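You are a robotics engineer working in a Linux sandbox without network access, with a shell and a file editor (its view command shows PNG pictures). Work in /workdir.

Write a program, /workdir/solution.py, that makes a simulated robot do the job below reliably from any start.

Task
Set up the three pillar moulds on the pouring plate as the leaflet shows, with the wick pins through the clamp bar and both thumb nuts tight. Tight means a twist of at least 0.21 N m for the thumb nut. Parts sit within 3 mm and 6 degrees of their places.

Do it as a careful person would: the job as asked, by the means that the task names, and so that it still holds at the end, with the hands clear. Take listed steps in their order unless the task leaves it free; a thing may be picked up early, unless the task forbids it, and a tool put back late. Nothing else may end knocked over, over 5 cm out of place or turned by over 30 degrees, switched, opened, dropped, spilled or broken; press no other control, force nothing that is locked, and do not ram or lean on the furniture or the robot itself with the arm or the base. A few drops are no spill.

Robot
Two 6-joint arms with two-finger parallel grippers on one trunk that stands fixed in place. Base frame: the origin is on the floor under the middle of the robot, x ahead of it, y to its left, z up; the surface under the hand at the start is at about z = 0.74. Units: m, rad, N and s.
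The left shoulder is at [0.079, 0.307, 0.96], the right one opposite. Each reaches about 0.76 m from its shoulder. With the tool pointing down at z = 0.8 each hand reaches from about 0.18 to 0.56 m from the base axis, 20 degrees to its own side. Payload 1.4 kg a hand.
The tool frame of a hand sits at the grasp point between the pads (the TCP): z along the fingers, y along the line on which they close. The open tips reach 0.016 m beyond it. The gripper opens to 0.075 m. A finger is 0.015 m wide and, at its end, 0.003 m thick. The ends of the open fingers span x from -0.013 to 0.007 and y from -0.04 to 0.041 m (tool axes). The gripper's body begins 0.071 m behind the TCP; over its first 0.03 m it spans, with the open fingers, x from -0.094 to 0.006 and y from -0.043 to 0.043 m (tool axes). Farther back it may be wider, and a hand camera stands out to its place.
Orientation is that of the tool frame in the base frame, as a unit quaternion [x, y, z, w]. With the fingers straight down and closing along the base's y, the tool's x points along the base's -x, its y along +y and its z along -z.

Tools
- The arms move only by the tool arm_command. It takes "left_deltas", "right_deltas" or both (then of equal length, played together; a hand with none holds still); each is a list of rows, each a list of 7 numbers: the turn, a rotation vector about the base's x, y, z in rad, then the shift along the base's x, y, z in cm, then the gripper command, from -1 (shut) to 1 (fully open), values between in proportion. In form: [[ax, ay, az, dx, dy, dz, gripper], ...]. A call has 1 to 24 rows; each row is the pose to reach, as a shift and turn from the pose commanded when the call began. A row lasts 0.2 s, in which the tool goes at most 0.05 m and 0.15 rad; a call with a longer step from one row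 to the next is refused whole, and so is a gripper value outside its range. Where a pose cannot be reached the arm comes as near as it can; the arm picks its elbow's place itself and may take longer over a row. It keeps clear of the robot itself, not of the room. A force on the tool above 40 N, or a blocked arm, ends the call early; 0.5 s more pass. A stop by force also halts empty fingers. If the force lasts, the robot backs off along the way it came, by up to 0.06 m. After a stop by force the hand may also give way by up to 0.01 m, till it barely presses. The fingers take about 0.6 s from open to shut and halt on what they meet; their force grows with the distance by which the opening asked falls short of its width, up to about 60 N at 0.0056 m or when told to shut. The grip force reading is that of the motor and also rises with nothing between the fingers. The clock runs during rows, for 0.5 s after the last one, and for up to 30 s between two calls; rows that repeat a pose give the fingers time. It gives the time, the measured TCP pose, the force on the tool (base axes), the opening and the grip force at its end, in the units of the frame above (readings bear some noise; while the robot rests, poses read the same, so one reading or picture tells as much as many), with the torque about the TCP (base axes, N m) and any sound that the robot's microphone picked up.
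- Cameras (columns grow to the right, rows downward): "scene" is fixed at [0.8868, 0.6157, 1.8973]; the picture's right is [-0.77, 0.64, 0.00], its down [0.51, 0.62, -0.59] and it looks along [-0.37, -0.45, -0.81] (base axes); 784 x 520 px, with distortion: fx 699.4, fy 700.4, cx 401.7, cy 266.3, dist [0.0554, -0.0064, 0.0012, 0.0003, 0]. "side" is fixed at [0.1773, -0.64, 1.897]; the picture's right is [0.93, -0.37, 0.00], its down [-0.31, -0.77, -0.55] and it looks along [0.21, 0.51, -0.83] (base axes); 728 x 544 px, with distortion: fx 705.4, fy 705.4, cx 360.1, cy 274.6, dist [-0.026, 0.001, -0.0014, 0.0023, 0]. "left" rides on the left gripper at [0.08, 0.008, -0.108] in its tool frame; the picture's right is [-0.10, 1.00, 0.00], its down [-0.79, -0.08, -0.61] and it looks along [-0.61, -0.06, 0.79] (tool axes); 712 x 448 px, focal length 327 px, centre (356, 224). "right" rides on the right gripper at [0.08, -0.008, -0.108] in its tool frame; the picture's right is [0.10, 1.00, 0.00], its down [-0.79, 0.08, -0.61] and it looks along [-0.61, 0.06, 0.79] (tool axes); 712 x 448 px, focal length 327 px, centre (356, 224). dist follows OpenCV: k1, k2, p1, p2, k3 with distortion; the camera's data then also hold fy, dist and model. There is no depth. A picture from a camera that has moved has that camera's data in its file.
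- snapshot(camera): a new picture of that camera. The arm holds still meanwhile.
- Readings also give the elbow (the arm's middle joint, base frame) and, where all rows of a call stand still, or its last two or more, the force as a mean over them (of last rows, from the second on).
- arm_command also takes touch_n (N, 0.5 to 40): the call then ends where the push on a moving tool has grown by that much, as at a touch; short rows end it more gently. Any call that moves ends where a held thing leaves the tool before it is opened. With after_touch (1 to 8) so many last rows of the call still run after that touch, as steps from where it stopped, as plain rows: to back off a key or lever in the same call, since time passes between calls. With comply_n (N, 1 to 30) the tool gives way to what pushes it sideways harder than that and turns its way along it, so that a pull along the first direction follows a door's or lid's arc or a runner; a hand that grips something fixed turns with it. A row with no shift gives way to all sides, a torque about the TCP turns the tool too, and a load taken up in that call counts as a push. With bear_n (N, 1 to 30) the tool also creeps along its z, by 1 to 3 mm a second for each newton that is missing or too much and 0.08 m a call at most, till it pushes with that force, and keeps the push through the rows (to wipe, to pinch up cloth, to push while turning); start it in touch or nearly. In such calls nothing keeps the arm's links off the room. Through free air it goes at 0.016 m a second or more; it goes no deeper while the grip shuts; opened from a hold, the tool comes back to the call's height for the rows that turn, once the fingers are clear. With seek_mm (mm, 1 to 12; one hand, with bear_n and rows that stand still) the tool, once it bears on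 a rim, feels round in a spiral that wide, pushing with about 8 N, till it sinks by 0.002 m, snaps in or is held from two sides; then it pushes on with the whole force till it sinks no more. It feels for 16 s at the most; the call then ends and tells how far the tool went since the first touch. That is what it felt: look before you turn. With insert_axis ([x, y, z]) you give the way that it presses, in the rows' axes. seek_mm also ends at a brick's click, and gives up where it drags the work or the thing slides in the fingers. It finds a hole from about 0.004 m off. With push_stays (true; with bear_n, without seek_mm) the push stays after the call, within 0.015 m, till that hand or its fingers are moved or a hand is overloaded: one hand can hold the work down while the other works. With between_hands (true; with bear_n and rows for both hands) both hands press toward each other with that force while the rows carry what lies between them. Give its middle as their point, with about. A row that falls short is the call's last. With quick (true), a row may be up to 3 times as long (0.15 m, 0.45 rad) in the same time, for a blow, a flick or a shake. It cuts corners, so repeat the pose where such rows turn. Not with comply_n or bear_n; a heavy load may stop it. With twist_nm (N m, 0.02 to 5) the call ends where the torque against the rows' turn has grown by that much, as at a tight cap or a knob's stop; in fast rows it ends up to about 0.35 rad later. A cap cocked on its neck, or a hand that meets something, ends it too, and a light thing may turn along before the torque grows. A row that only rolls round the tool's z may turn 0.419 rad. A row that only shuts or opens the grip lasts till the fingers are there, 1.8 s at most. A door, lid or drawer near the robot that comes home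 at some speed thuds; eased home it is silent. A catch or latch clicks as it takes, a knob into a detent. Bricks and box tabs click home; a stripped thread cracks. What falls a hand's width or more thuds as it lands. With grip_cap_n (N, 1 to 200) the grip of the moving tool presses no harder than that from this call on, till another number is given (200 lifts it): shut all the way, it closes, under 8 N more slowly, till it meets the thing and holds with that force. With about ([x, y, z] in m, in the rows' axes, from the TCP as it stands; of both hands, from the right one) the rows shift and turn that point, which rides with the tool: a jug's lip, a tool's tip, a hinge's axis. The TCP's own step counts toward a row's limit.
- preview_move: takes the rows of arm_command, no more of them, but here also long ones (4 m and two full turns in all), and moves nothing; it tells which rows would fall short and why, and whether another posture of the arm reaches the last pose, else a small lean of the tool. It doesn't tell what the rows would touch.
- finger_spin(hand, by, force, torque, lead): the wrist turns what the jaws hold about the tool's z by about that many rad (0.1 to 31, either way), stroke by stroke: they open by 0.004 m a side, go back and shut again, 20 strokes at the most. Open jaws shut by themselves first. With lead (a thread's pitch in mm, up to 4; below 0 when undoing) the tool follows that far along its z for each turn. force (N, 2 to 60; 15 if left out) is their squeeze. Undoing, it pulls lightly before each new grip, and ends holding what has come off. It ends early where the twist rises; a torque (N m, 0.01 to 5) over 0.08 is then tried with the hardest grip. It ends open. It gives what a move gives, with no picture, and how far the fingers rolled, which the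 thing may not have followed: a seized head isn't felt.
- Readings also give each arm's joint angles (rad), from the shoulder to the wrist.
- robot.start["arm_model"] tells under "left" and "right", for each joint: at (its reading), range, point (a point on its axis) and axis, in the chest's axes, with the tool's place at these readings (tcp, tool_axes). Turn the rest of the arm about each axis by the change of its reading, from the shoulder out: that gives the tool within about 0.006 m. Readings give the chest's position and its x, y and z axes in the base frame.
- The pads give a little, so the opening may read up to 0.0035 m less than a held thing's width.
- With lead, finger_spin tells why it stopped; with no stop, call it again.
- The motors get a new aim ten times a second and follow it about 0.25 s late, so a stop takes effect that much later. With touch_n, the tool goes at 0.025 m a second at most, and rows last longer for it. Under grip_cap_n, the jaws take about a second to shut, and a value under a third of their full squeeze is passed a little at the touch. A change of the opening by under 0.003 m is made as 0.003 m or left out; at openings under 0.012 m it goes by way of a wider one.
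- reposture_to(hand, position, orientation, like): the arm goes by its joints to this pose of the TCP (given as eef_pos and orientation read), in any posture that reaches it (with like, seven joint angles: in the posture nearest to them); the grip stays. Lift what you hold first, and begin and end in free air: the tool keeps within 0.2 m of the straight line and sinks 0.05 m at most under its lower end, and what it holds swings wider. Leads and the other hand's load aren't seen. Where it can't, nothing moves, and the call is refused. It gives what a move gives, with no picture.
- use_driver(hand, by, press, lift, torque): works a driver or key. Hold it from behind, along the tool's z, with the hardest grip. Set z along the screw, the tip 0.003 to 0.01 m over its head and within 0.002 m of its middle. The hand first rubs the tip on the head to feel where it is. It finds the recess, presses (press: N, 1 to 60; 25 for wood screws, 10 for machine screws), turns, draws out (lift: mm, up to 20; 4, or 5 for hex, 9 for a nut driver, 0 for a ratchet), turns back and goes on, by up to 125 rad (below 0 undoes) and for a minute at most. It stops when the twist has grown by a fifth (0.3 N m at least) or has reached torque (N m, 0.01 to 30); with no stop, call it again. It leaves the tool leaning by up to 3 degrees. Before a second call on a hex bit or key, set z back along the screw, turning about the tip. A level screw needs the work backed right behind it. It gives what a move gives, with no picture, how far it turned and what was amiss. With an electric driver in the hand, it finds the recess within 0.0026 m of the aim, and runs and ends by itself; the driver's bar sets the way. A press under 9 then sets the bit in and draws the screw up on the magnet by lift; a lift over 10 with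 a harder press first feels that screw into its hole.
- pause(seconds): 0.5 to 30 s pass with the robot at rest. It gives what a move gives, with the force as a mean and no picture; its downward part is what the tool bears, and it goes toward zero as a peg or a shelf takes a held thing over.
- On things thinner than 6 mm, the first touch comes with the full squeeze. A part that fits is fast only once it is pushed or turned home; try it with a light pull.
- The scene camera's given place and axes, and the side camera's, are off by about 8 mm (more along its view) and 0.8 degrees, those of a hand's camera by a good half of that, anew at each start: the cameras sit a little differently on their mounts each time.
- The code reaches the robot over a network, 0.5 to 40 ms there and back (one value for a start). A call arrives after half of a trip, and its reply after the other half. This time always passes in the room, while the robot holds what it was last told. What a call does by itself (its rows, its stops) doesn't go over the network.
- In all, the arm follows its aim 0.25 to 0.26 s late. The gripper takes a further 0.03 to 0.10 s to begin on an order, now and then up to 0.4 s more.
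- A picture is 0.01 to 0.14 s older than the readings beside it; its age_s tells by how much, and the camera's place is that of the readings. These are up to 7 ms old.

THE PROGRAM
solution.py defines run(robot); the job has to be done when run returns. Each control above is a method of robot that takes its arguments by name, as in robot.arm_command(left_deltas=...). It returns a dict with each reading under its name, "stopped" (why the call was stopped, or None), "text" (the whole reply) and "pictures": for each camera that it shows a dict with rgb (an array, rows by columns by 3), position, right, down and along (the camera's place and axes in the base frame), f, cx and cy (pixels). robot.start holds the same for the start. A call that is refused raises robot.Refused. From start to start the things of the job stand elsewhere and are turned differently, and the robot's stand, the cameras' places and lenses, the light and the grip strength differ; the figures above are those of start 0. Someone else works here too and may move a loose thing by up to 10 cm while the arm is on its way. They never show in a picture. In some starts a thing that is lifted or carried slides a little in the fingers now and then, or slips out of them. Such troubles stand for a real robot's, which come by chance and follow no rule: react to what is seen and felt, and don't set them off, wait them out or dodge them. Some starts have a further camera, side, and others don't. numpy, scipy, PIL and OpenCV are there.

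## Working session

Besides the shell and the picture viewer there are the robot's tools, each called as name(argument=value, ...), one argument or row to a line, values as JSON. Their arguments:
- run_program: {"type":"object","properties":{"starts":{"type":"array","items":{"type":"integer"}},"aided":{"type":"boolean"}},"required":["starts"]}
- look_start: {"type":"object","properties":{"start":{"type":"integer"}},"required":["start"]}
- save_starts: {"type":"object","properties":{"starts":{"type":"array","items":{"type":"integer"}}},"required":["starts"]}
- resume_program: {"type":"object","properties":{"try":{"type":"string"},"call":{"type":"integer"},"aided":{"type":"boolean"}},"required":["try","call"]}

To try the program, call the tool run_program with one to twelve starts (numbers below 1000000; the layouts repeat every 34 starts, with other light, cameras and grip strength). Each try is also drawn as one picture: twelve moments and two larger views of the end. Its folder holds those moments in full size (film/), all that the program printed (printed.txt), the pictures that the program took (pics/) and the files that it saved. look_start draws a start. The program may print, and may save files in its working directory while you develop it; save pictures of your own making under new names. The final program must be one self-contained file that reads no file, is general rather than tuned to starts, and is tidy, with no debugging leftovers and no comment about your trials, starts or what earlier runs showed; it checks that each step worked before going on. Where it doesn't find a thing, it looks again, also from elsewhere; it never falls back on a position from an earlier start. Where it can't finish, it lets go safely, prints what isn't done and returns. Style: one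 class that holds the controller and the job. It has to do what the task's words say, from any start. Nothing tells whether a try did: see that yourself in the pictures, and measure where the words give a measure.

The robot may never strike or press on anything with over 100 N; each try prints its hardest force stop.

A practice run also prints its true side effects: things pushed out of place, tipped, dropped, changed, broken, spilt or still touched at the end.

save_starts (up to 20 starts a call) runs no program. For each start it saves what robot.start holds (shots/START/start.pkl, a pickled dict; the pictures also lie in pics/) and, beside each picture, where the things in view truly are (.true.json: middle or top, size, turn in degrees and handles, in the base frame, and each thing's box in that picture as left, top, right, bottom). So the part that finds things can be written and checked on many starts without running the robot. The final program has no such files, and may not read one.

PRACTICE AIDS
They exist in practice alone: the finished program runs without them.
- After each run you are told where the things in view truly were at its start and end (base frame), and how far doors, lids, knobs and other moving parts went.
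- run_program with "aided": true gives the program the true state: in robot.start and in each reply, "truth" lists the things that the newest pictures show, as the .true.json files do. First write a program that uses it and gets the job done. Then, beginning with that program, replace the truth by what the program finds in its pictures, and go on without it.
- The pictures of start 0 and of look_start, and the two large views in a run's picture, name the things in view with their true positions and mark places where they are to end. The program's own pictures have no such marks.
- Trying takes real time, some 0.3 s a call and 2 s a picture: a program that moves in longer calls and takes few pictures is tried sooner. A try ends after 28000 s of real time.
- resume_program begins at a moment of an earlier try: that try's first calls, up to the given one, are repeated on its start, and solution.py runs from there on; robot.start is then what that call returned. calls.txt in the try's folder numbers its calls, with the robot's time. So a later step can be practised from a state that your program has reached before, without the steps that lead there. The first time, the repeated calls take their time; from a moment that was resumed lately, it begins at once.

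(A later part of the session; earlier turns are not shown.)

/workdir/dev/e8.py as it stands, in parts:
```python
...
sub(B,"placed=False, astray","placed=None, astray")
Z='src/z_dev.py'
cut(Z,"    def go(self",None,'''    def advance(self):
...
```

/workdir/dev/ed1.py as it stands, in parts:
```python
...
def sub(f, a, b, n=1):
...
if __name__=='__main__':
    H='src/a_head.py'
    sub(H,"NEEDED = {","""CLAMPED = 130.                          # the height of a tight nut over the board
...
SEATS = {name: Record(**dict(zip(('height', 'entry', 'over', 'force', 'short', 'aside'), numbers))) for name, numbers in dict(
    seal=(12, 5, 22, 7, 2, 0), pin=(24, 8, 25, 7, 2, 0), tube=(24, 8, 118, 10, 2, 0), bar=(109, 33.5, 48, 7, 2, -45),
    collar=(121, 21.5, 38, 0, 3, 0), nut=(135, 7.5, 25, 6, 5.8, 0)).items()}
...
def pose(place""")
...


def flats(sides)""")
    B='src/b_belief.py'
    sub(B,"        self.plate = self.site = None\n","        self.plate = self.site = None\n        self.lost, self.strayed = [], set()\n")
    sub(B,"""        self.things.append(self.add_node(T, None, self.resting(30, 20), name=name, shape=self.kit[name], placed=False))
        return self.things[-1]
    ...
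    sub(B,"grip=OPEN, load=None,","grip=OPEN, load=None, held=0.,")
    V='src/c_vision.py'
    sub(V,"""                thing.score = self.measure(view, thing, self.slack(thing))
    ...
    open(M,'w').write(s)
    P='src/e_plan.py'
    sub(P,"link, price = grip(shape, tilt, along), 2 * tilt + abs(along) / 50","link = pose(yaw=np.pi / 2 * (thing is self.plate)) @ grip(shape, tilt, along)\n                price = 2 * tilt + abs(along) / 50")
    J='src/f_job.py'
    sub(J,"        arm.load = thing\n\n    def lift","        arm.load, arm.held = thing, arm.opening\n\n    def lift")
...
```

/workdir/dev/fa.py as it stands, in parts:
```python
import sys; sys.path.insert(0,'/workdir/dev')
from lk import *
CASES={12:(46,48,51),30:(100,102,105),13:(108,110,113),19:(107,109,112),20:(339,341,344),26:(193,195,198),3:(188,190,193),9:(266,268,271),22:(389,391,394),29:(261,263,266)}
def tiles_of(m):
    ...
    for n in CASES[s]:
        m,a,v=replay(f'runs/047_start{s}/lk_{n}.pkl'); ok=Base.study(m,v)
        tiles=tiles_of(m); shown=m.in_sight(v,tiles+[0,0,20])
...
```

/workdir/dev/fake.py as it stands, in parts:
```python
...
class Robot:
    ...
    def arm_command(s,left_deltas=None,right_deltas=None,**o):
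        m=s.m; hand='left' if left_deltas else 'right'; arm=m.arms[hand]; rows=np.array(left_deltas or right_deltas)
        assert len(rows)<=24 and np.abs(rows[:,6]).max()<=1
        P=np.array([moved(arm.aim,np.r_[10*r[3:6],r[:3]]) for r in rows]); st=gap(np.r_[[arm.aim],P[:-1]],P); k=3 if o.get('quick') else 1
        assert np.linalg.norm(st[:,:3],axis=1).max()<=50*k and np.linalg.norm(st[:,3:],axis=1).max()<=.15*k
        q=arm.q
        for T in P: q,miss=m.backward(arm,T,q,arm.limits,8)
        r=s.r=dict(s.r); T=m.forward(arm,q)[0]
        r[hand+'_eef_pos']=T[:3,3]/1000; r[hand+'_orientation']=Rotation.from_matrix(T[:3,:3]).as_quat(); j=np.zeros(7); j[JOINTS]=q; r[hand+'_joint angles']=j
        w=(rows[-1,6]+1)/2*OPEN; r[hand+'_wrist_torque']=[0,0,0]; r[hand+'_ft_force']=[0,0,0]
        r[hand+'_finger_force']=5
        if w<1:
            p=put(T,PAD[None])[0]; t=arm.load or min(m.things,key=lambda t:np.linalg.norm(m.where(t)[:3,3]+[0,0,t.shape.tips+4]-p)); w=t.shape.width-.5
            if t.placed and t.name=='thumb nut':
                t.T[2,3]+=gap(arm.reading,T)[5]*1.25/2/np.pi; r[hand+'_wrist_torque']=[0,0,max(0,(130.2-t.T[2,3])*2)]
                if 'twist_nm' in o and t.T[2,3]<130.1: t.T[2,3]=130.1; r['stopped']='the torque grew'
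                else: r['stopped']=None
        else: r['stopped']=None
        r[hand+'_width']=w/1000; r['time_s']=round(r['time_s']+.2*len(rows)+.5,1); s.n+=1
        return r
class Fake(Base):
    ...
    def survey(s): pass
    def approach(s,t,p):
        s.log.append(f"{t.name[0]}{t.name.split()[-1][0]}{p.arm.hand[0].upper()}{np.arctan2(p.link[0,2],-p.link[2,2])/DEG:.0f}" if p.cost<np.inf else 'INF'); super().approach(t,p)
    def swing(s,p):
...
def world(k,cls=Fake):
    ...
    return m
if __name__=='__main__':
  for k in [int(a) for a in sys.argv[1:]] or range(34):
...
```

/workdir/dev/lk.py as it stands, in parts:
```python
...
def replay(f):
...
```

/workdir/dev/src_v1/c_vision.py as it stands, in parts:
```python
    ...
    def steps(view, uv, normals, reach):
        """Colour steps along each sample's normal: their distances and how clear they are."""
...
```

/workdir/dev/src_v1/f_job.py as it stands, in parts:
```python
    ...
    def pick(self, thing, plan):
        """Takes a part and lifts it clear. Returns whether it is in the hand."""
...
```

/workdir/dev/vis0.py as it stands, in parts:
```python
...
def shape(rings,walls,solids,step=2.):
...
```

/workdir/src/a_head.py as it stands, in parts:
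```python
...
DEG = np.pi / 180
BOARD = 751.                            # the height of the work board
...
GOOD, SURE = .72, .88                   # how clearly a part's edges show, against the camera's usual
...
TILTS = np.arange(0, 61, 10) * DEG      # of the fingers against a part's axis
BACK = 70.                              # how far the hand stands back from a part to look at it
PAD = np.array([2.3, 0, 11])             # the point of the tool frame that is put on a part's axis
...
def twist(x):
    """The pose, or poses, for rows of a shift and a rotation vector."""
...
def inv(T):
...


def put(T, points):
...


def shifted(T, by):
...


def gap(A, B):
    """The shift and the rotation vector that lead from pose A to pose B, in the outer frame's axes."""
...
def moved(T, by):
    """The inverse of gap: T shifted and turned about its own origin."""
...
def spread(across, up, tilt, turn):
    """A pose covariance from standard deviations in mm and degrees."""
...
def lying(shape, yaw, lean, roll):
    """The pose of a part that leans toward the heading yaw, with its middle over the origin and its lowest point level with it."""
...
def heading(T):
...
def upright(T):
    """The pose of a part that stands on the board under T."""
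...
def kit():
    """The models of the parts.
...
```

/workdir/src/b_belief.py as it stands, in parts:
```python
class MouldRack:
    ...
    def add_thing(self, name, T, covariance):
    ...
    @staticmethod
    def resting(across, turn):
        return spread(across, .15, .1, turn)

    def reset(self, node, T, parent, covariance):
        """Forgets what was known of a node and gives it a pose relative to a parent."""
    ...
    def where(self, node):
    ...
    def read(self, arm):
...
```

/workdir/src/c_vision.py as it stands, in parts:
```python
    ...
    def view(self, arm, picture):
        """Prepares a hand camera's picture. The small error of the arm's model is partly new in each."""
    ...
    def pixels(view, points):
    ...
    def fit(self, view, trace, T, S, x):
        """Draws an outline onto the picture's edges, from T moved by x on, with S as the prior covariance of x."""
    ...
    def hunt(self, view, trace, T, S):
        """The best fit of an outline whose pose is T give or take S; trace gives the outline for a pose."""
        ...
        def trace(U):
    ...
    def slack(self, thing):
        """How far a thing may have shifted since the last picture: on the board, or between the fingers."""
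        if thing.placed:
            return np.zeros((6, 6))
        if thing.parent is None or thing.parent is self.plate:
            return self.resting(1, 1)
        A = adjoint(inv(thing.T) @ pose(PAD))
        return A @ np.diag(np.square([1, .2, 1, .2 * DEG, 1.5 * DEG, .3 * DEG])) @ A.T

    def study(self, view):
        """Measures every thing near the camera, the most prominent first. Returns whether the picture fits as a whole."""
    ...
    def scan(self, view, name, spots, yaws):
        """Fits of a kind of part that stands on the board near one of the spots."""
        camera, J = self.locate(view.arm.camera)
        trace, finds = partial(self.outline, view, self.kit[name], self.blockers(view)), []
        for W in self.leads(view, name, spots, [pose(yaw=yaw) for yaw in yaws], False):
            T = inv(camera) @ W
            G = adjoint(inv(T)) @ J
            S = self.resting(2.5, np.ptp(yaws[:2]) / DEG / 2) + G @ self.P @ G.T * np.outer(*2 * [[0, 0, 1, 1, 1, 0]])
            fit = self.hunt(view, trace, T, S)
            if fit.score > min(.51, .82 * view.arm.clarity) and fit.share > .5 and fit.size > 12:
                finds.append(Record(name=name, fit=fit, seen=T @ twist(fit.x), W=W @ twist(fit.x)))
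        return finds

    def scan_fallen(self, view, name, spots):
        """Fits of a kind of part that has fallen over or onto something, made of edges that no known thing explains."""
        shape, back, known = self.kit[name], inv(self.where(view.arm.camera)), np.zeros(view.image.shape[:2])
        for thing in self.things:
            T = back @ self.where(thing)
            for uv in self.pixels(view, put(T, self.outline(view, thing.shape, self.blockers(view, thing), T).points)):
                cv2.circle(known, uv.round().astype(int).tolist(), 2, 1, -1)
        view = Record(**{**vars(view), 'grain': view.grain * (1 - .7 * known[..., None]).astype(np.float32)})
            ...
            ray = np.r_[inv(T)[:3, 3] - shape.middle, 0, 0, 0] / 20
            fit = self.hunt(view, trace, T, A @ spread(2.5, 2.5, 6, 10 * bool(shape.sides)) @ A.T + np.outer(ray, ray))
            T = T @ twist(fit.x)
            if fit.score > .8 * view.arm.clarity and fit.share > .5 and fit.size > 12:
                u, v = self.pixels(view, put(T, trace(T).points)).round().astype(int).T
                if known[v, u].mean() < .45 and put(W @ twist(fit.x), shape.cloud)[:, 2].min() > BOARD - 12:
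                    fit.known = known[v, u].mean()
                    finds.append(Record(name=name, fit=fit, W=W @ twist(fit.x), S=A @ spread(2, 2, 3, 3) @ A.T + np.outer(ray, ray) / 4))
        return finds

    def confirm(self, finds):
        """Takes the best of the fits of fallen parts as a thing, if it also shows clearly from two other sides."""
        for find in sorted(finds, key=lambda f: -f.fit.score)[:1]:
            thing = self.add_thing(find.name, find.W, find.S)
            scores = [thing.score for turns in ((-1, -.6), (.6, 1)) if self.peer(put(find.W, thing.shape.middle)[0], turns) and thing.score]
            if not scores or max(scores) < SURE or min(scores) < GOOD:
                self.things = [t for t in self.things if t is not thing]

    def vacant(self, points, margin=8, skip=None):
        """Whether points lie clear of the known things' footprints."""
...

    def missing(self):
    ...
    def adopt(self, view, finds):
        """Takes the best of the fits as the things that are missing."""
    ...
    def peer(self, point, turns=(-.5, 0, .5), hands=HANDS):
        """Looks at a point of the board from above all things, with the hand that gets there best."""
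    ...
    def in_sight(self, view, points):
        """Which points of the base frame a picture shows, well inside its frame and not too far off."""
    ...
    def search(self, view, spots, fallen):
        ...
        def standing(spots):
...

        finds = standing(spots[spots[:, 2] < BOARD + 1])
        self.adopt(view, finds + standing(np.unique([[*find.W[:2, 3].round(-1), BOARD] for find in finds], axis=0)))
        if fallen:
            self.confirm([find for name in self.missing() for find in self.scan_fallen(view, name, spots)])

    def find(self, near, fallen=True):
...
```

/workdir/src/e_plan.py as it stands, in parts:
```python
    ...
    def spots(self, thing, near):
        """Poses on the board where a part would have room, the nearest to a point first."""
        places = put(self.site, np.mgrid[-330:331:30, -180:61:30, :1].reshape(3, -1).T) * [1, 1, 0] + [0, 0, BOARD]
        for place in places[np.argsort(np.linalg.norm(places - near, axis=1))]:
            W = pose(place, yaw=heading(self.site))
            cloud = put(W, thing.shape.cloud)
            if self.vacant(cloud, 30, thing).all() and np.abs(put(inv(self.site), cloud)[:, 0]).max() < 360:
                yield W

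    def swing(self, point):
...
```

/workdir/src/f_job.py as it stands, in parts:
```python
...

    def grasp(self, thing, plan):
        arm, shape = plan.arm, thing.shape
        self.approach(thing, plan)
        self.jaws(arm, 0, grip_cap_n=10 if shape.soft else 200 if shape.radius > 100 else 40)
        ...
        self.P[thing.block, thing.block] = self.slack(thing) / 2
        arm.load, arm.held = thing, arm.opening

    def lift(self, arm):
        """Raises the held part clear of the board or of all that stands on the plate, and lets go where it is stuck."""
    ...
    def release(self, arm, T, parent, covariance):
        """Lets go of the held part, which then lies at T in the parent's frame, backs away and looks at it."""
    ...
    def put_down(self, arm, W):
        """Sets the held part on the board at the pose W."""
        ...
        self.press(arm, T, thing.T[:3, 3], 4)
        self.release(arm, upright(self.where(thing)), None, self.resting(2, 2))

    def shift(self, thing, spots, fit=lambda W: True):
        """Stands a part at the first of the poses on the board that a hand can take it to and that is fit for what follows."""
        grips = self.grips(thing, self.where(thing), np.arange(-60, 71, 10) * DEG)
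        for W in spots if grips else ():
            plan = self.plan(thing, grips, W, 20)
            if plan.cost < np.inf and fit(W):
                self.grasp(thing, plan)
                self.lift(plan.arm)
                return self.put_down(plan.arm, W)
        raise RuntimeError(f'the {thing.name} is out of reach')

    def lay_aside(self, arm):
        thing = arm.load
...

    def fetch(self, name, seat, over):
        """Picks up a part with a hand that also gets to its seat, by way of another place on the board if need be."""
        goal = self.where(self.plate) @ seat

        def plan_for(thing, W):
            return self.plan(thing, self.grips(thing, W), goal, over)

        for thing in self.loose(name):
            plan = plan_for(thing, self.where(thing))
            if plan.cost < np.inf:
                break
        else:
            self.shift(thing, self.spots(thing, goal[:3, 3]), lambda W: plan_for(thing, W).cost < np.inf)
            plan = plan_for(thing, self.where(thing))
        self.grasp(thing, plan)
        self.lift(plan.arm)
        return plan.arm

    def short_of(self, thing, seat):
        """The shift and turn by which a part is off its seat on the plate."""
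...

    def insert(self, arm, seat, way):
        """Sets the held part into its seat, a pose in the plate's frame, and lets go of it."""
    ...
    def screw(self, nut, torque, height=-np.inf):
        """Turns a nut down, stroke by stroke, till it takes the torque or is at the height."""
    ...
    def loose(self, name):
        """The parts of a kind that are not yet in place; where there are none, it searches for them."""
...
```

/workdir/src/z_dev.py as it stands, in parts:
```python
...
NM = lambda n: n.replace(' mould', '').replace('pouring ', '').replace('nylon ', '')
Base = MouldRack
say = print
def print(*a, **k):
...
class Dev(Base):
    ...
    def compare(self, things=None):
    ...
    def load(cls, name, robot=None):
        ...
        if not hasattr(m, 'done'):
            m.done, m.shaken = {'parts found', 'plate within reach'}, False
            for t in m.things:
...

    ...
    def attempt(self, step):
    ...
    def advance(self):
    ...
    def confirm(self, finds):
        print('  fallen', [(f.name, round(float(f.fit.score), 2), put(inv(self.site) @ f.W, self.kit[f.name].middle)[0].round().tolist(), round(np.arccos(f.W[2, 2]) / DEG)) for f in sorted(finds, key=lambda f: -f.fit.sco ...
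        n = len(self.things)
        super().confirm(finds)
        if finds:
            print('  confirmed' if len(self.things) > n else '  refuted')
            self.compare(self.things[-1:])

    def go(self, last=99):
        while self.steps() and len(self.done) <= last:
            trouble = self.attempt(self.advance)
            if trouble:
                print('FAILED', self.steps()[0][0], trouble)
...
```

```bash
cd /workdir; python3 - <<'E'
import sys; sys.path.insert(0,'dev')
from ed1 import sub
s=open('src/c_vision.py').read(); i=s.index("            fit = self.hunt(view, trace, T, A @ spread(2.5"); j=s.index("    def vacant(")
s=s[:i]+'''            fit = self.hunt(view, trace, T, A @ spread(2.5, 2.5, 6, 10 * bool(shape.sides)) @ A.T + np.outer(ray, ray))
            W, T = W @ twist(fit.x), T @ twist(fit.x)
            if fit.score > .8 * view.arm.clarity and fit.share > .5 and fit.size > 12 and put(W, shape.cloud)[:, 2].min() > BOARD - 12:
                u, v = self.pixels(view, put(T, trace(T).points)).round().astype(int).T
                S = A @ spread(4, 4, 12, 10 * bool(shape.sides)) @ A.T + np.outer(ray, ray)
                finds.append(Record(name=name, merit=fit.score * (1 - known[v, u].mean()), W=W, S=S @ inv(np.eye(6) + fit.H @ S / 100)))
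        return [find for find in finds if find.merit > .68 * view.arm.clarity]

    def confirm(self, finds):
        """Takes the best of the fits of fallen parts as a thing, if it also shows clearly from two other sides."""
        for find in sorted(finds, key=lambda f: -f.merit)[:1]:
            thing = self.add_thing(find.name, find.W, find.S)
            scores = [thing.score for turns in ((-1, -.6), (.6, 1)) if self.peer(put(find.W, thing.shape.middle)[0], turns) and thing.score]
            if not scores or max(scores) < SURE or min(scores) < GOOD:
                self.things = [t for t in self.things if t is not thing]

'''+s[j:]
open('src/c_vision.py','w').write(s)
sub('src/z_dev.py',"[(f.name, round(float(f.fit.score), 2), put(inv(self.site) @ f.W, self.kit[f.name].middle)[0].round().tolist(), round(np.arccos(f.W[2, 2]) / DEG)) for f in sorted(finds, key=lambda f: -f.fit.score)[:4]]","[(f.name, round(float(f.merit), 2), put(inv(self.site) @ f.W, self.kit[f.name].middle)[0].round().tolist(), round(np.arccos(f.W[2, 2]) / DEG)) for f in sorted(finds, key=lambda f: -f.merit)[:4]]")
E
cat > dev/fb.py <<'E'
import sys; sys.path.insert(0,'/workdir/dev')
from fa import *
def relerr(m,name,W):
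    pl=[x for x in m.truth if NM(x['name'])=='plate'][0]
    P=m.where(m.plate); Pt=pose([*(1000*np.array(pl['centre'][:2])),BOARD],yaw=heading(P)+((pl['yaw']*DEG-heading(P)+np.pi/2)%np.pi-np.pi/2))
    c=put(inv(P)@W,m.kit[name].middle)[0]
    xs=[(put(inv(Pt),1000*np.array([x['centre']]))[0]-c,x.get('tilt')) for x in m.truth if NM(x['name'])==name]
    d,t=min(xs,key=lambda x:np.linalg.norm(x[0])) if xs else (np.full(3,999),None)
    return f"d{d.round().astype(int).tolist()} l{np.arccos(W[2,2])/DEG:.0f}/{t}"
for s in map(int,sys.argv[1:]):
    for first in range(3):
        order=[CASES[s][(first+i)%3] for i in range(3)]
        m,a,v=replay(f'runs/047_start{s}/lk_{order[0]}.pkl'); Base.study(m,v)
        tiles=tiles_of(m); shown=m.in_sight(v,tiles+[0,0,20])
        for name in m.missing():
            fs=sorted(m.scan_fallen(v,name,tiles[shown]),key=lambda f:-f.merit); pick=[]
            for f in fs:
                if all(np.linalg.norm(put(f.W,m.kit[name].middle)-put(g.W,m.kit[name].middle))>12 or abs(abs(f.W[:3,2]@g.W[:3,2]))<.97 for g in pick): pick.append(f)
            for f in pick[:3]:
                rel,S=inv(m.where(m.plate))@f.W,f.S; out=f'{s} {order[0]} {name} {f.merit:.2f} {relerr(m,name,f.W)}'
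                for n in order[1:]:
                    m2,a2,v2=replay(f'runs/047_start{s}/lk_{n}.pkl')
                    t=m2.add_thing(name,m2.where(m2.plate)@rel,S); m2.strayed.add(name); ok=Base.study(m2,v2)
                    rel,S=inv(m2.where(m2.plate))@m2.where(t),m2.P[t.block,t.block]
                    out+=f' | {"" if ok else "UNAL "}{t.score and round(t.score,2)} {relerr(m2,name,m2.where(t))}'
                say(out,flush=True)
E
(python3 dev/fb.py 13 20 3 22 30 > /tmp/a1 2>&1 &) ; python3 dev/fb.py 19 26 29 12 9; sleep 45; cat /tmp/a1
```

```text
19 107 wick pin 0.65 d[-1, -4, 8] l86/87 | 1.02 d[-1, -1, 3] l89/87 | 1.01 d[0, 0, 1] l89/87
19 109 wick pin 0.66 d[-1, -1, 2] l89/87 | 1.01 d[0, 0, 0] l88/87 | 1.0 d[0, 0, 1] l88/87
19 109 wick pin 0.64 d[1, -2, -8] l73/87 | 1.0 d[0, 0, 0] l87/87 | 1.0 d[0, 0, 0] l88/87
19 109 wick pin 0.47 d[-159, -160, 53] l101/0 | None d[-159, -160, 53] l101/0 | 0.44 d[-159, -160, 53] l101/0
19 112 wick pin 0.64 d[0, -1, 2] l87/87 | 0.99 d[0, -1, 1] l88/87 | 1.03 d[-1, 0, 1] l88/87
19 112 wick pin 0.60 d[-3, -3, -9] l69/87 | 1.0 d[0, -3, 2] l84/87 | 1.03 d[-1, -1, 1] l87/87
19 112 wick pin 0.48 d[-128, -77, -1] l80/87 | 0.74 d[-129, -80, 1] l68/87 | 0.86 d[-128, -85, 8] l74/87
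26 193 hexagon tube 0.65 d[0, 0, 1] l101/78 | 0.99 d[1, -1, 3] l100/78 | 1.1 d[0, 0, 0] l101/78
26 193 hexagon tube 0.48 d[1, 4, -6] l80/78 | 0.83 d[2, 0, -2] l90/78 | 1.04 d[0, 0, 0] l99/78
26 195 hexagon tube 0.62 d[1, 0, -1] l102/78 | 1.1 d[0, 1, 0] l101/78 | 1.09 d[0, 0, 0] l101/78
26 195 hexagon tube 0.57 d[-2, -3, 10] l93/78 | 1.11 d[0, 0, 0] l100/78 | 1.09 d[0, 0, 0] l101/78
26 198 hexagon tube 0.64 d[0, 1, 0] l100/78 | 1.09 d[0, 0, 0] l101/78 | 1.04 d[1, 0, 0] l101/78
26 198 hexagon tube 0.49 d[-4, -6, -5] l87/78 | 1.09 d[0, 0, 1] l101/78 | 1.04 d[1, 0, 0] l101/78
29 261 clamp bar 0.70 d[-1, 0, 0] l1/180 | 1.14 d[0, 0, -1] l1/180 | 1.17 d[-1, 0, 0] l0/180
29 261 clamp bar 0.58 d[49, -1, 2] l3/180 | 0.97 d[50, -1, -2] l0/180 | 0.81 d[49, 0, -2] l0/180
29 261 clamp bar 0.58 d[19, 0, -2] l2/180 | 1.03 d[19, -1, -2] l4/180 | 0.92 d[14, 0, 0] l3/180
29 263 clamp bar 0.70 d[0, 0, -4] l1/180 | 1.17 d[-1, 0, -1] l1/180 | 1.14 d[-1, 0, 0] l1/180
29 263 clamp bar 0.61 d[23, -1, -4] l2/180 | 0.9 d[22, 0, -1] l1/180 | 0.93 d[23, 0, -1] l1/180
29 263 clamp bar 0.59 d[6, -2, -18] l22/180 | 0.77 d[5, 3, -16] l21/180 | 0.84 d[2, 3, -17] l20/180
29 266 clamp bar 0.71 d[-1, 0, -1] l1/180 | 1.14 d[-1, 0, 0] l1/180 | 1.13 d[-1, -1, 0] l0/180
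29 266 clamp bar 0.65 d[-79, 0, 0] l1/180 | 0.75 d[-79, 0, 0] l2/180 | 0.75 d[-79, 0, 0] l2/180
29 266 clamp bar 0.59 d[-61, 0, 0] l1/180 | 0.75 d[-61, 0, 0] l2/180 | 0.75 d[-61, 0, 0] l2/180
12 46 hexagon seal 0.56 d[0, 0, 1] l0/0 | 0.99 d[-1, 1, 2] l0/0 | 1.01 d[1, 0, 1] l0/0
12 48 hexagon seal 0.54 d[-1, 1, 2] l0/0 | 1.02 d[1, 0, 0] l1/0 | 1.01 d[0, 0, 1] l0/0
12 51 hexagon seal 0.56 d[1, 0, 0] l1/0 | 1.0 d[0, 0, 1] l0/0 | 0.99 d[-1, 1, 1] l0/0
9 266 round tube 0.66 d[2, 2, -3] l85/90 | 1.09 d[2, 3, 0] l90/90 | 0.36 d[11, 24, 0] l90/90
9 266 round tube 0.52 d[43, 42, -8] l77/90 | 0.56 d[44, 42, -8] l77/90 | 0.62 d[52, 64, -8] l77/90
9 266 round tube 0.52 d[66, -137, -32] l38/90 | 0.4 d[67, -136, -32] l38/90 | 0.81 d[76, -113, -33] l42/90
9 268 round tube 0.69 d[1, 3, 2] l91/90 | 0.54 d[10, 25, 2] l91/90 | 1.02 d[1, 2, -1] l90/90
9 268 round tube 0.51 d[-115, -132, -10] l60/90 | 0.53 d[-106, -110, -10] l60/90 | 0.53 d[-116, -133, -10] l60/90
9 271 round tube 0.67 d[0, -1, 0] l91/90 | 0.62 d[-10, -23, 0] l91/90 | 0.53 d[-9, -22, 0] l91/90
13 108 wick pin 0.57 d[1, 0, 0] l91/89 | 1.01 d[0, -1, 2] l87/89 | 0.98 d[1, -1, 2] l88/89
13 108 wick pin 0.55 d[-2, -8, -14] l65/89 | 0.98 d[1, -2, -1] l85/89 | 0.99 d[1, -1, 1] l88/89
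13 108 wick pin 0.49 d[-46, 31, -2] l85/89 | 1.05 d[-46, 31, -2] l79/89 | 0.94 d[-46, 31, 1] l79/89
13 110 wick pin 0.58 d[1, -1, 1] l89/89 | 0.97 d[1, -1, 2] l89/89 | 1.02 d[1, -1, 2] l89/89
13 110 wick pin 0.55 d[72, -200, 4] l94/89 | 0.31 d[72, -200, 4] l94/89 | 0.54 d[71, -200, 4] l94/89
13 110 wick pin 0.49 d[73, -181, -19] l85/89 | 0.34 d[73, -181, -19] l85/89 | 0.56 d[72, -181, -19] l85/89
13 113 wick pin 0.58 d[23, 133, -44] l21/89 | None d[22, 133, -44] l21/89 | None d[21, 133, -44] l21/89
13 113 wick pin 0.58 d[19, 127, -61] l21/89 | None d[17, 127, -61] l21/89 | None d[17, 127, -61] l21/89
13 113 wick pin 0.58 d[2, -3, 8] l87/89 | 1.02 d[1, -4, 6] l86/89 | 0.99 d[0, -2, 4] l87/89
20 339 hexagon tube 0.58 d[0, 0, -1] l91/90 | 1.08 d[0, 0, 0] l90/90 | 0.74 d[0, 1, 0] l90/90
20 339 square tube 0.63 d[3, -1, 3] l41/40 | 1.07 d[0, 0, 0] l41/40 | 1.05 d[0, 0, 0] l40/40
20 339 square tube 0.61 d[3, 6, 5] l58/40 | 0.93 d[1, 5, 2] l52/40 | 0.79 d[0, 2, 0] l44/40
20 339 square tube 0.56 d[4, 6, 12] l77/40 | 0.65 d[4, 6, 12] l77/40 | 0.7 d[4, 6, 12] l77/40
20 341 hexagon tube 0.70 d[0, 0, 0] l90/90 | 0.74 d[0, 1, 0] l89/90 | 0.92 d[0, 0, 0] l90/90
20 341 hexagon tube 0.55 d[1, 7, -7] l70/90 | 0.51 d[1, 7, -7] l70/90 | 0.84 d[-3, 4, -6] l82/90
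20 341 square tube 0.70 d[0, 0, 0] l41/40 | 1.05 d[0, 0, 0] l40/40 | 1.03 d[0, 0, 0] l40/40
20 341 square tube 0.65 d[-8, -2, 11] l50/40 | 1.04 d[0, 0, 0] l40/40 | 1.03 d[0, 0, 0] l40/40
20 341 square tube 0.58 d[46, 9, 20] l90/40 | 0.49 d[46, 9, 20] l90/40 | 0.6 d[46, 8, 20] l90/40
3 188 hexagon tube 0.69 d[1, -1, 1] l91/90 | 1.07 d[1, -1, 0] l90/90 | 1.07 d[1, -2, 1] l91/90
3 190 hexagon tube 0.69 d[1, -1, 0] l91/90 | 1.09 d[1, -2, 2] l89/90 | 1.04 d[1, -2, 2] l89/90
3 193 hexagon tube 0.72 d[1, -2, 3] l89/90 | 1.03 d[1, -1, 1] l89/90 | 1.07 d[1, -1, 1] l89/90
3 193 hexagon tube 0.53 d[24, -199, -4] l79/90 | 0.71 d[24, -199, -4] l79/90 | 0.45 d[24, -199, -4] l79/90
22 389 collar 0.52 d[-2, 1, -2] l1/0 | 1.08 d[-1, -1, -1] l1/0 | 1.11 d[-1, -1, -1] l1/0
22 391 collar 0.63 d[33, -12, -13] l34/0 | 0.52 d[33, -12, -13] l34/0 | 0.69 d[33, -12, -13] l34/0
22 391 collar 0.56 d[-93, -27, 0] l33/0 | None d[-93, -26, 0] l33/0 | None d[-93, -27, 0] l33/0
22 391 collar 0.56 d[96, -19, 0] l31/0 | 0.48 d[96, -19, 0] l31/0 | 0.68 d[96, -19, 0] l31/0
22 394 collar 0.49 d[-4, -1, -3] l1/0 | 1.08 d[-2, 0, -2] l1/0 | 1.09 d[0, 0, -1] l1/0
30 100 round seal 0.51 d[1, -1, 1] l1/0 | 0.99 d[0, 0, 2] l1/0 | 1.03 d[1, 0, 1] l1/0
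30 102 round seal 0.51 d[-1, 0, 2] l1/0 | 1.02 d[1, 1, 0] l0/0 | 1.01 d[0, 0, 1] l1/0
30 105 round seal 0.53 d[1, 0, 3] l3/0 | 1.0 d[1, 0, 1] l0/0 | 0.99 d[0, 0, 1] l1/0
```

```bash
cd /workdir; python3 - <<'E'
import sys; sys.path.insert(0,'dev')
from ed1 import sub
s=open('src/c_vision.py').read(); i=s.index("    def confirm("); j=s.index("    def vacant(")
s=s[:i]+'''    def shows(self, thing):
        """Whether a thing shows clearly from two more sides."""
        scores = []
        for turns in ((-1, -.6), (.6, 1)):
            if min(scores, default=1) > GOOD and self.peer(put(self.where(thing), thing.shape.middle)[0], turns) and thing.score:
                scores.append(thing.score)
        return max(scores, default=0) > SURE and min(scores) > GOOD

    def confirm(self, finds):
        """Takes the best few of some doubtful fits as things, if a closer look bears them out."""
        tried = []
        for find in sorted(finds, key=lambda f: -f.merit):
            middle = put(find.W, self.kit[find.name].middle)[0]
            if find.name in self.missing() and len(tried) < 4 and all(np.linalg.norm(middle - other) > 15 for other in tried):
                tried.append(middle)
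                thing = self.add_thing(find.name, find.W, find.S)
                if not self.shows(thing):
                    self.things = [t for t in self.things if t is not thing]

'''+s[j:]
open('src/c_vision.py','w').write(s)
V='src/c_vision.py'
sub(V,"finds.append(Record(name=name, fit=fit, seen=T @ twist(fit.x), W=W @ twist(fit.x)))",
      "finds.append(Record(name=name, fit=fit, merit=fit.score, seen=T @ twist(fit.x), W=upright(W @ twist(fit.x)), S=self.resting(3, 3)))")
sub(V,"""        self.adopt(view, finds + standing(np.unique([[*find.W[:2, 3].round(-1), BOARD] for find in finds], axis=0)))
        if fallen:
            self.confirm([find for name in self.missing() for find in self.scan_fallen(view, name, spots)])
""","""        finds += standing(np.unique([[*find.W[:2, 3].round(-1), BOARD] for find in finds], axis=0))
        self.adopt(view, [find for find in finds if find.merit > .97 * view.arm.clarity or not fallen])
        if fallen:
            self.confirm([find for find in finds if self.vacant(find.W[None, :3, 3])[0]]
                         + [find for name in self.missing() for find in self.scan_fallen(view, name, spots)])
""")
s=open('src/z_dev.py').read(); i=s.index("        n = len(self.things)\n        super().confirm"); j=s.index("    def go(")
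s=s[:i]+'''        super().confirm(finds)

    def shows(self, thing):
        ok = super().shows(thing)
        print('  confirmed' if ok else '  refuted', thing.name, round(np.arccos(self.where(thing)[2, 2]) / DEG))
        self.compare([thing])
        return ok

'''+s[j:]
open('src/z_dev.py','w').write(s)
E
cat > dev/fc.py <<'E'
"""Feasibility of standing up lying parts in the fake world."""
import sys; sys.path.insert(0,'/workdir/dev')
from fake import *
rng=np.random.default_rng(int(sys.argv[1]))
def stage(k,upto):
    m=world(k); 
    for what,_ in m.steps():
        pass
    m.done|={'parts found'}
    m.advance()
    for what,step in m.steps():
        if upto in what: break
        name,x,_=step.args; way=SEATS[name.split()[-1]]
        t=m.loose(name)[0]; m.reset(t,pose([x,0,way.height]),m.plate,spread(.2,.05,.05,.5)); t.placed=what; m.done.add(what)
    return m
if __name__=='__main__':
  for trial in range(int(sys.argv[2])):
    k=int(rng.integers(34)); kind=['tube','pin'][trial%2]
    m=stage(k,kind); name=m.steps()[0][1].args[0]; t=m.loose(name)[0]
    while True:
        p=put(m.site,np.array([[rng.uniform(-60,300)*(1 if kind=='tube' else -1),rng.uniform(-130,-20),0]]))[0]; p[2]=BOARD
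        yaw=rng.uniform(0,2*np.pi)
        W=shifted(lying(t.shape,yaw,t.shape.leans[0],np.pi/2 if t.shape.sides!=6 else 0),p)
        if t.shape.sides==6: W=min((shifted(lying(t.shape,yaw,t.shape.leans[0],r),p) for r in (0,np.pi/2)),key=lambda W:put(W,t.shape.middle)[0,2])
        if m.vacant(put(W,t.shape.cloud),3,t).all(): break
    m.reset(t,W,None,m.resting(1,1)); t0=time.time(); m.log=[]
    tr=m.attempt(m.advance)
    say(k,name,put(inv(m.site),p[None])[0,:2].round(),p[:2].round(),'yaw',round(yaw/DEG),'cpu',round(time.time()-t0),'OK' if not tr else 'FAIL',' '.join(m.log[:5]),flush=True)
E
(timeout 550 python3 dev/fc.py 1 20 > /tmp/a1 2>&1 &) ; timeout 550 python3 dev/fc.py 2 20;  cat /tmp/a1
```

```text
28 hexagon tube [  7. -92.] [416.  73.] yaw 184 cpu 2 OK stR40
8 wick pin [  21. -119.] [388. 170.] yaw 73 cpu 2 OK wpL10
15 hexagon tube [ 222. -129.] [426. -18.] yaw 107 cpu 5 OK htL-40 htL10
30 wick pin [-267.  -24.] [395. 522.] yaw 21 cpu 2 OK wpL0
23 hexagon tube [ 197. -104.] [455. 100.] yaw 27 cpu 2 OK htL60
7 wick pin [-208. -125.] [335. 277.] yaw 252 cpu 2 OK wpL0
18 hexagon tube [ 176. -106.] [405.  98.] yaw 8 cpu 4 OK htL-40 htL10
9 wick pin [-280. -118.] [329. 373.] yaw 155 cpu 2 OK wpL0
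0 hexagon tube [-35. -96.] [418.  78.] yaw 261 cpu 3 FAIL <<the hexagon tube is out of reach>> <<the hexagon tube is out of reach>> <<the hexagon tube is out of reach>> <<the hexagon tube is out of reach>> <<the hexagon tube is out of reach>>
15 wick pin [-202.  -64.] [510. 403.] yaw 330 cpu 2 OK wpL20
29 hexagon tube [ 52. -80.] [330. 143.] yaw 260 cpu 2 OK htL60
31 wick pin [-283.  -45.] [413. 463.] yaw 47 cpu 2 OK wpL0
Traceback (most recent call last):
  File "/workdir/dev/fc.py", line 27, in <module>
    tr=m.attempt(m.advance)
  File "/workdir/dev/fake.py", line 46, in attempt
    return super().attempt(logged)
           ~~~~~~~~~~~~~~~^^^^^^^^
  File "<string>", line 1530, in attempt
  File "<string>", line 1518, in catch_up
  File "<string>", line 894, in find
  File "<string>", line 865, in in_sight
AttributeError: 'types.SimpleNamespace' object has no attribute 'arm'Traceback (most recent call last):
  File "/workdir/dev/fc.py", line 27, in <module>
    tr=m.attempt(m.advance)
  File "/workdir/dev/fake.py", line 46, in attempt
    return super().attempt(logged)
           ~~~~~~~~~~~~~~~^^^^^^^^
  File "<string>", line 1530, in attempt
  File "<string>", line 1518, in catch_up
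  File "<string>", line 894, in find
  File "<string>", line 865, in in_sight
AttributeError: 'types.SimpleNamespace' object has no attribute 'arm'
```

```bash
cd /workdir; python3 - <<'E'
import sys; sys.path.insert(0,'dev')
from ed1 import sub
sub('dev/fake.py',"t=arm.load or min(m.things,key=lambda t:np.linalg.norm(m.where(t)[:3,3]+[0,0,t.shape.tips+4]-p))","t=arm.load or m.aimed")
sub('dev/fake.py',"    def approach(s,t,p):\n","    def screw(s,nut,*a): s.aimed=nut; super().screw(nut,*a)\n    def approach(s,t,p):\n        s.aimed=t\n")
sub('dev/fc.py',"m=stage(k,kind); name=m.steps()[0][1].args[0]; t=m.loose(name)[0]","m=stage(k,kind); step=m.steps()[int(rng.integers(3))][1]; name=step.args[0]; t=m.loose(name)[0]; m.loose=lambda n:[t]")
sub('dev/fc.py',"tr=m.attempt(m.advance)","tr=m.attempt(step)")
sub('dev/fc.py',"' '.join(m.log[:5])","' '.join(m.log[:3])")
E
(timeout 550 python3 dev/fc.py 1 50 > /tmp/a1 2>&1 &) ; timeout 550 python3 dev/fc.py 2 50 > /tmp/a2 2>&1; sleep 15; cat /tmp/a1 /tmp/a2 | grep -c OK; cat /tmp/a1 /tmp/a2 | grep -v "OK [a-z]*[LR][0-9]*$" | cut -c1-170
```

```text
56
16 square tube [211. -71.] [487.  68.] yaw 119 cpu 7 OK stL-40 stL20
15 wick pin [-210.  -99.] [475. 413.] yaw 175 cpu 4 OK wpL-50 wpL20
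1 wick pin [-235.  -55.] [503. 415.] yaw 283 cpu 4 FAIL <<the wick pin is out of reach>> <<the wick pin is out of reach>> <<the wick pin is out of reach>>
31 wick pin [-213.  -64.] [394. 393.] yaw 330 cpu 4 FAIL <<the wick pin is out of reach>> <<the wick pin is out of reach>> <<the wick pin is out of reach>>
21 wick pin [-207.  -58.] [393. 335.] yaw 218 cpu 3 OK wpL-50 wpL0
30 wick pin [-174.  -66.] [351. 429.] yaw 24 cpu 4 FAIL <<the wick pin is out of reach>> <<the wick pin is out of reach>> <<the wick pin is out of reach>>
21 wick pin [-132.  -90.] [363. 259.] yaw 318 cpu 4 FAIL <<the wick pin is out of reach>> <<the wick pin is out of reach>> <<the wick pin is out of reach>>
19 hexagon tube [ 254. -115.] [393. -71.] yaw 285 cpu 5 OK htL-40 htL10
16 wick pin [-204.  -85.] [462. 482.] yaw 175 cpu 3 OK wpL-50 wpL20
9 wick pin [-169.  -91.] [359. 263.] yaw 77 cpu 4 FAIL <<the wick pin is out of reach>> <<the wick pin is out of reach>> <<the wick pin is out of reach>>
11 hexagon tube [ 66. -88.] [323. 178.] yaw 85 cpu 5 OK htL-50 <<the hexagon tube cannot be put down>> <<the hexagon tube has to be taken anew>>
33 wick pin [-217.  -25.] [443. 448.] yaw 81 cpu 4 FAIL <<the wick pin is out of reach>> <<the wick pin is out of reach>> <<the wick pin is out of reach>>
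6 hexagon tube [ 214. -113.] [432. -65.] yaw 72 cpu 4 OK htL70 htL10
19 wick pin [-225.  -20.] [472. 411.] yaw 171 cpu 4 OK wpL-50 wpL0
22 wick pin [-251. -114.] [346. 391.] yaw 310 cpu 4 FAIL <<the wick pin is out of reach>> <<the wick pin is out of reach>> <<the wick pin is out of reach>>
1 wick pin [-253.  -79.] [479. 433.] yaw 248 cpu 8 FAIL wpL-50 <<the way to the wick pin is blocked>> wpL-50
12 wick pin [-229.  -79.] [336. 356.] yaw 95 cpu 4 FAIL <<the wick pin is out of reach>> <<the wick pin is out of reach>> <<the wick pin is out of reach>>
29 round tube [ 176. -129.] [278.  20.] yaw 184 cpu 5 FAIL <<the round tube is out of reach>> <<the round tube is out of reach>> <<the round tube is out of reach>>
24 wick pin [-213.  -52.] [468. 365.] yaw 319 cpu 3 FAIL <<the wick pin is out of reach>> <<the wick pin is out of reach>> <<the wick pin is out of reach>>
32 wick pin [ -28. -106.] [402. 308.] yaw 119 cpu 3 OK wpL-50 wpL0
11 hexagon tube [ 186. -107.] [300.  59.] yaw 214 cpu 3 FAIL <<the hexagon tube is out of reach>> <<the hexagon tube is out of reach>> <<the hexagon tube is out of reach>
28 wick pin [-211.  -59.] [449. 291.] yaw 202 cpu 3 OK wpL-50 wpL20
23 wick pin [-163.  -81.] [488. 460.] yaw 23 cpu 4 FAIL <<the wick pin is out of reach>> <<the wick pin is out of reach>> <<the wick pin is out of reach>>
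16 square tube [251. -97.] [462.  27.] yaw 116 cpu 4 OK stR60 stL20
11 wick pin [-31. -69.] [345. 275.] yaw 277 cpu 4 FAIL <<the wick pin is out of reach>> <<the wick pin is out of reach>> <<the wick pin is out of reach>>
11 hexagon tube [ 127. -110.] [299. 119.] yaw 86 cpu 3 FAIL <<the hexagon tube is out of reach>> <<the hexagon tube is out of reach>> <<the hexagon tube is out of reach>>
12 wick pin [-228.  -58.] [357. 353.] yaw 15 cpu 9 FAIL <<the wick pin is out of reach>> <<the wick pin is out of reach>> <<the wick pin is out of reach>>
17 square tube [234. -99.] [455.  40.] yaw 83 cpu 2 FAIL <<the square tube is out of reach>> <<the square tube is out of reach>> <<the square tube is out of reach>>
19 wick pin [-136.  -89.] [406. 320.] yaw 270 cpu 17 FAIL <<the wick pin is out of reach>> <<the wick pin is out of reach>> <<the wick pin is out of reach>>
33 hexagon tube [ 115. -108.] [354. 117.] yaw 95 cpu 4 FAIL htL60 <<the way to the hexagon tube is blocked>> htL60
4 wick pin [-275. -113.] [390. 477.] yaw 159 cpu 4 OK wpL-50 wpL20
1 square tube [238. -57.] [501. -58.] yaw 147 cpu 7 OK stL-60 stL20 <<the way to the square tube is blocked>>
10 wick pin [-282.  -60.] [511. 432.] yaw 175 cpu 4 FAIL <<the wick pin is out of reach>> <<the wick pin is out of reach>> <<the wick pin is out of reach>>
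33 square tube [273. -43.] [416. -42.] yaw 8 cpu 5 OK stL-50 stL0
28 hexagon tube [  7. -92.] [416.  73.] yaw 184 cpu 4 OK htL-40 htL40
23 wick pin [-219.  -95.] [476. 516.] yaw 333 cpu 4 FAIL <<the wick pin is out of reach>> <<the wick pin is out of reach>> <<the wick pin is out of reach>>
7 square tube [246. -59.] [ 396. -178.] yaw 146 cpu 5 OK stL-60 stL30
20 wick pin [-261.  -62.] [411. 402.] yaw 299 cpu 4 FAIL <<the wick pin is out of reach>> <<the wick pin is out of reach>> <<the wick pin is out of reach>>
15 square tube [189. -93.] [464.  13.] yaw 188 cpu 3 FAIL <<the square tube is out of reach>> <<the square tube is out of reach>> <<the square tube is out of reach>>
1 wick pin [-216.  -85.] [473. 396.] yaw 71 cpu 4 FAIL <<the wick pin is out of reach>> <<the wick pin is out of reach>> <<the wick pin is out of reach>>
2 wick pin [-226. -124.] [383. 404.] yaw 352 cpu 4 FAIL <<the wick pin is out of reach>> <<the wick pin is out of reach>> <<the wick pin is out of reach>>
15 wick pin [-291.  -63.] [514. 492.] yaw 348 cpu 4 FAIL <<the wick pin is out of reach>> <<the wick pin is out of reach>> <<the wick pin is out of reach>>
3 wick pin [ 39. -98.] [317. 218.] yaw 116 cpu 3 OK wpL-50 wpL0
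28 hexagon tube [ 172. -127.] [381. -92.] yaw 31 cpu 4 OK htR-40 htL30
2 wick pin [-177.  -43.] [465. 356.] yaw 14 cpu 3 FAIL <<the wick pin is out of reach>> <<the wick pin is out of reach>> <<the wick pin is out of reach>>
24 wick pin [-239. -119.] [402. 392.] yaw 150 cpu 3 OK wpL-50 wpL10
13 square tube [217. -74.] [334.  13.] yaw 83 cpu 6 OK stL70 stL0
12 wick pin [-273.  -34.] [382. 398.] yaw 163 cpu 4 FAIL <<the wick pin is out of reach>> <<the wick pin is out of reach>> <<the wick pin is out of reach>>
11 square tube [192. -53.] [353.  52.] yaw 250 cpu 4 OK stL70 stL0
5 wick pin [-223. -121.] [441. 407.] yaw 340 cpu 3 FAIL <<the wick pin is out of reach>> <<the wick pin is out of reach>> <<the wick pin is out of reach>>
0 wick pin [-176.  -89.] [422. 219.] yaw 255 cpu 3 OK wpR-50 wpL20
5 round tube [277. -23.] [533. -94.] yaw 185 cpu 7 FAIL <<the round tube is out of reach>> <<the round tube is out of reach>> <<the round tube is out of reach>>
12 wick pin [-247. -115.] [300. 374.] yaw 79 cpu 4 FAIL <<the wick pin is out of reach>> <<the wick pin is out of reach>> <<the wick pin is out of reach>>
25 square tube [176. -80.] [332.  56.] yaw 274 cpu 6 OK stL-40 stL0
30 wick pin [-207.  -58.] [360. 463.] yaw 344 cpu 10 FAIL <<the wick pin is out of reach>> <<the wick pin is out of reach>> <<the wick pin is out of reach>>
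22 wick pin [-281. -128.] [333. 422.] yaw 21 cpu 4 FAIL <<the wick pin is out of reach>> <<the wick pin is out of reach>> <<the wick pin is out of reach>>
0 round tube [275. -21.] [ 498. -230.] yaw 194 cpu 6 FAIL <<the round tube is out of reach>> <<the round tube is out of reach>> <<the round tube is out of reach>>
21 wick pin [-152.  -82.] [370. 279.] yaw 68 cpu 10 FAIL <<the wick pin is out of reach>> <<the wick pin is out of reach>> <<the wick pin is out of reach>>
24 hexagon tube [  32. -110.] [404. 122.] yaw 271 cpu 3 FAIL <<the hexagon tube is out of reach>> <<the hexagon tube is out of reach>> <<the hexagon tube is out of reach>
14 wick pin [-212.  -71.] [495. 255.] yaw 169 cpu 3 OK wpL-50 wpL30
16 round tube [ 182. -121.] [436.  95.] yaw 125 cpu 5 OK rtL-40 rtL30
14 wick pin [-231.  -27.] [540. 273.] yaw 297 cpu 4 FAIL <<the wick pin is out of reach>> <<the wick pin is out of reach>> <<the wick pin is out of reach>>
24 hexagon tube [268. -98.] [ 410. -114.] yaw 156 cpu 5 OK htL-40 htL40
3 wick pin [   7. -119.] [297. 251.] yaw 256 cpu 15 FAIL <<the wick pin is out of reach>> <<the wick pin is out of reach>> <<the wick pin is out of reach>>
5 round tube [283. -90.] [466. -99.] yaw 355 cpu 6 FAIL <<the round tube is out of reach>> <<the round tube is out of reach>> <<the round tube is out of reach>>
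3 wick pin [-240.  -32.] [392. 495.] yaw 253 cpu 4 OK wpL-50 wpL0
14 square tube [225. -51.] [ 507. -183.] yaw 240 cpu 3 OK stR-40 stR30
13 wick pin [-263.  -24.] [384. 493.] yaw 235 cpu 4 OK wpL-50 wpL0
20 square tube [ 172. -104.] [355. -29.] yaw 236 cpu 6 OK stL-60 stL20 <<the way to the square tube is blocked>>
12 wick pin [-217.  -78.] [337. 343.] yaw 229 cpu 4 OK wpL-50 wpL0
21 wick pin [-164.  -55.] [397. 292.] yaw 66 cpu 11 FAIL <<the wick pin is out of reach>> <<the wick pin is out of reach>> <<the wick pin is out of reach>>
33 wick pin [-244.  -64.] [406. 475.] yaw 70 cpu 4 FAIL <<the wick pin is out of reach>> <<the wick pin is out of reach>> <<the wick pin is out of reach>>
```

```bash
cd /workdir; cp -r src dev/src_v5; python3 - <<'E'
import sys; sys.path.insert(0,'dev')
from ed1 import sub
B,V,P,J='src/b_belief.py','src/c_vision.py','src/e_plan.py','src/f_job.py'
sub(B,"""    def resting(across, turn):
        return spread(across, .15, .1, turn)
""","""    def resting(across, turn, T=np.eye(4)):
        \"\"\"The covariance of a thing that rests at the pose T and may have been pushed about.\"\"\"
        A = np.kron(np.eye(2), T[:3, :3].T)
        return A @ spread(across, .15, .1, turn) @ A.T
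""")
sub(V,"            return self.resting(1, 1)\n","            return self.resting(1, 1, thing.T)\n")
sub(P,'''        """Poses on the board where a part would have room, the nearest to a point first."""
        places = put(self.site, np.mgrid[-330:331:30, -180:61:30, :1].reshape(3, -1).T) * [1, 1, 0] + [0, 0, BOARD]
        for place in places[np.argsort(np.linalg.norm(places - near, axis=1))]:
            W = pose(place, yaw=heading(self.site))
            cloud = put(W, thing.shape.cloud)
            if self.vacant(cloud, 30, thing).all() and np.abs(put(inv(self.site), cloud)[:, 0]).max() < 360:
                yield W
''','''        """Poses on the board where a part would have room, the nearest to a point first; at last, lying toward the robot."""
        shape, places = thing.shape, put(self.site, np.mgrid[-330:331:30, -180:61:30, :1].reshape(3, -1).T) * [1, 1, 0] + [0, 0, BOARD]
        lies = [lying(shape, yaw * DEG, shape.leans[0], np.pi / 2) for yaw in (180, 150, 210, 120, 240) if shape.leans[0]]
        for rests, margin in (([pose(yaw=heading(self.site))], 30), (lies, 12)):
            for place, rest in product(places[np.argsort(np.linalg.norm(places - near, axis=1))], rests):
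                cloud = put(shifted(rest, place), shape.cloud)
                if self.vacant(cloud, margin, thing).all() and np.abs(put(inv(self.site), cloud)[:, 0]).max() < 360:
                    yield shifted(rest, place)
''')
sub(J,"""        self.release(arm, upright(self.where(thing)), None, self.resting(2, 2))
""","""        W = moved(W @ turn, gap(W @ turn, self.where(thing)) * [1, 1, 0, 0, 0, 1])
        self.release(arm, W, None, self.resting(2, 2, W))
""")
s=open(J).read(); i=s.index("    def shift("); j=s.index("    def lay_aside(")
s=s[:i]+'''    def shift(self, thing, spots, fit=lambda W: True):
        """Takes a part to the first of the poses on the board that a hand gets to and that is fit for what follows."""
        grips = self.grips(thing, self.where(thing), ANY_TILT)
        for W in spots if grips else ():
            plan = self.plan(thing, grips, W, 20)
            if plan.cost < np.inf and fit(W):
                self.grasp(thing, plan)
                return self.put_down(plan.arm, W)
        raise RuntimeError(f'the {thing.name} is out of reach')

'''+s[j:]
i=s.index("    def fetch("); j=s.index("    def short_of(")
s=s[:i]+'''    def fetch(self, name, seat, over):
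        """Picks up a part with a hand that also gets to its seat, by way of other places on the board if need be."""
        def plan_from(W):
            return self.plan(thing, self.grips(thing, W), self.where(self.plate) @ seat, over)

        def helps(W):
            return plan_from(W).cost < np.inf if W[2, 2] > .9 else self.grips(thing, W, ANY_TILT[4:6])

        for _ in range(3):
            for thing in self.loose(name):
                plan = plan_from(self.where(thing))
                if plan.cost < np.inf:
                    self.grasp(thing, plan)
                    return plan.arm
            self.shift(thing, self.spots(thing, (self.where(self.plate) @ seat)[:3, 3]), helps)
        raise RuntimeError(f'the {name} is out of reach')

'''+s[j:]
open(J,'w').write(s)
sub(J,"    def grasp(self, thing, plan):\n","    def grasp(self, thing, plan):\n        \"\"\"Grips a part and lifts it.\"\"\"\n")
sub(J,"        arm.load, arm.held = thing, arm.opening\n","        arm.load, arm.held = thing, arm.opening\n        self.lift(arm)\n")
sub('src/a_head.py',"BACK = 70. ","ANY_TILT = np.arange(-90, 91, 10) * DEG\nBACK = 70. ")
E
grep -n "lift(" src/f_job.py
(timeout 570 python3 dev/fc.py 1 40 > /tmp/a1 2>&1 &) ; timeout 570 python3 dev/fc.py 2 40 > /tmp/a2 2>&1; cat /tmp/a1 /tmp/a2 | grep -c OK; cat /tmp/a1 /tmp/a2 | grep  "<<\|Error" | cut -c1-150; cat /tmp/a1 /tmp/a2 | wc -l
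```

```text
43:        self.lift(arm)
45:    def lift(self, arm):
168:            self.lift(arm)
335:                self.back_off(arm) if arm.load is None else self.lift(arm)
66
31 wick pin [-213.  -64.] [394. 393.] yaw 330 cpu 5 FAIL <<the wick pin is out of reach>> <<the wick pin is out of reach>> <<the wick pin is out of re
11 hexagon tube [ 66. -88.] [323. 178.] yaw 85 cpu 6 OK htL-50 <<the hexagon tube cannot be put down>> <<the hexagon tube has to be taken anew>>
1 wick pin [-253.  -79.] [479. 433.] yaw 248 cpu 10 FAIL wpL-50 <<the way to the wick pin is blocked>> wpL-50
24 wick pin [-213.  -52.] [468. 365.] yaw 319 cpu 4 FAIL <<the wick pin is out of reach>> <<the wick pin is out of reach>> <<the wick pin is out of re
11 hexagon tube [ 186. -107.] [300.  59.] yaw 214 cpu 9 OK htL90 htL-50 <<the hexagon tube cannot be put down>>
23 wick pin [-163.  -81.] [488. 460.] yaw 23 cpu 4 FAIL <<the wick pin is out of reach>> <<the wick pin is out of reach>> <<the wick pin is out of rea
15 square tube [189. -93.] [464.  13.] yaw 188 cpu 3 FAIL <<the square tube is out of reach>> <<the square tube is out of reach>> <<the square tube is
15 wick pin [-291.  -63.] [514. 492.] yaw 348 cpu 4 FAIL <<the wick pin is out of reach>> <<the wick pin is out of reach>> <<the wick pin is out of re
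2 wick pin [-177.  -43.] [465. 356.] yaw 14 cpu 12 FAIL wpL90 <<the wick pin cannot be put down>> <<the wick pin cannot be put down>>
5 round tube [277. -23.] [533. -94.] yaw 185 cpu 9 FAIL <<the round tube is out of reach>> <<the round tube is out of reach>> <<the round tube is out 
22 wick pin [-281. -128.] [333. 422.] yaw 21 cpu 4 FAIL <<the wick pin is out of reach>> <<the wick pin is out of reach>> <<the wick pin is out of rea
24 hexagon tube [  32. -110.] [404. 122.] yaw 271 cpu 4 FAIL <<the hexagon tube is out of reach>> <<the hexagon tube is out of reach>> <<the hexagon t
14 wick pin [-231.  -27.] [540. 273.] yaw 297 cpu 5 FAIL <<the wick pin is out of reach>> <<the wick pin is out of reach>> <<the wick pin is out of re
77
```

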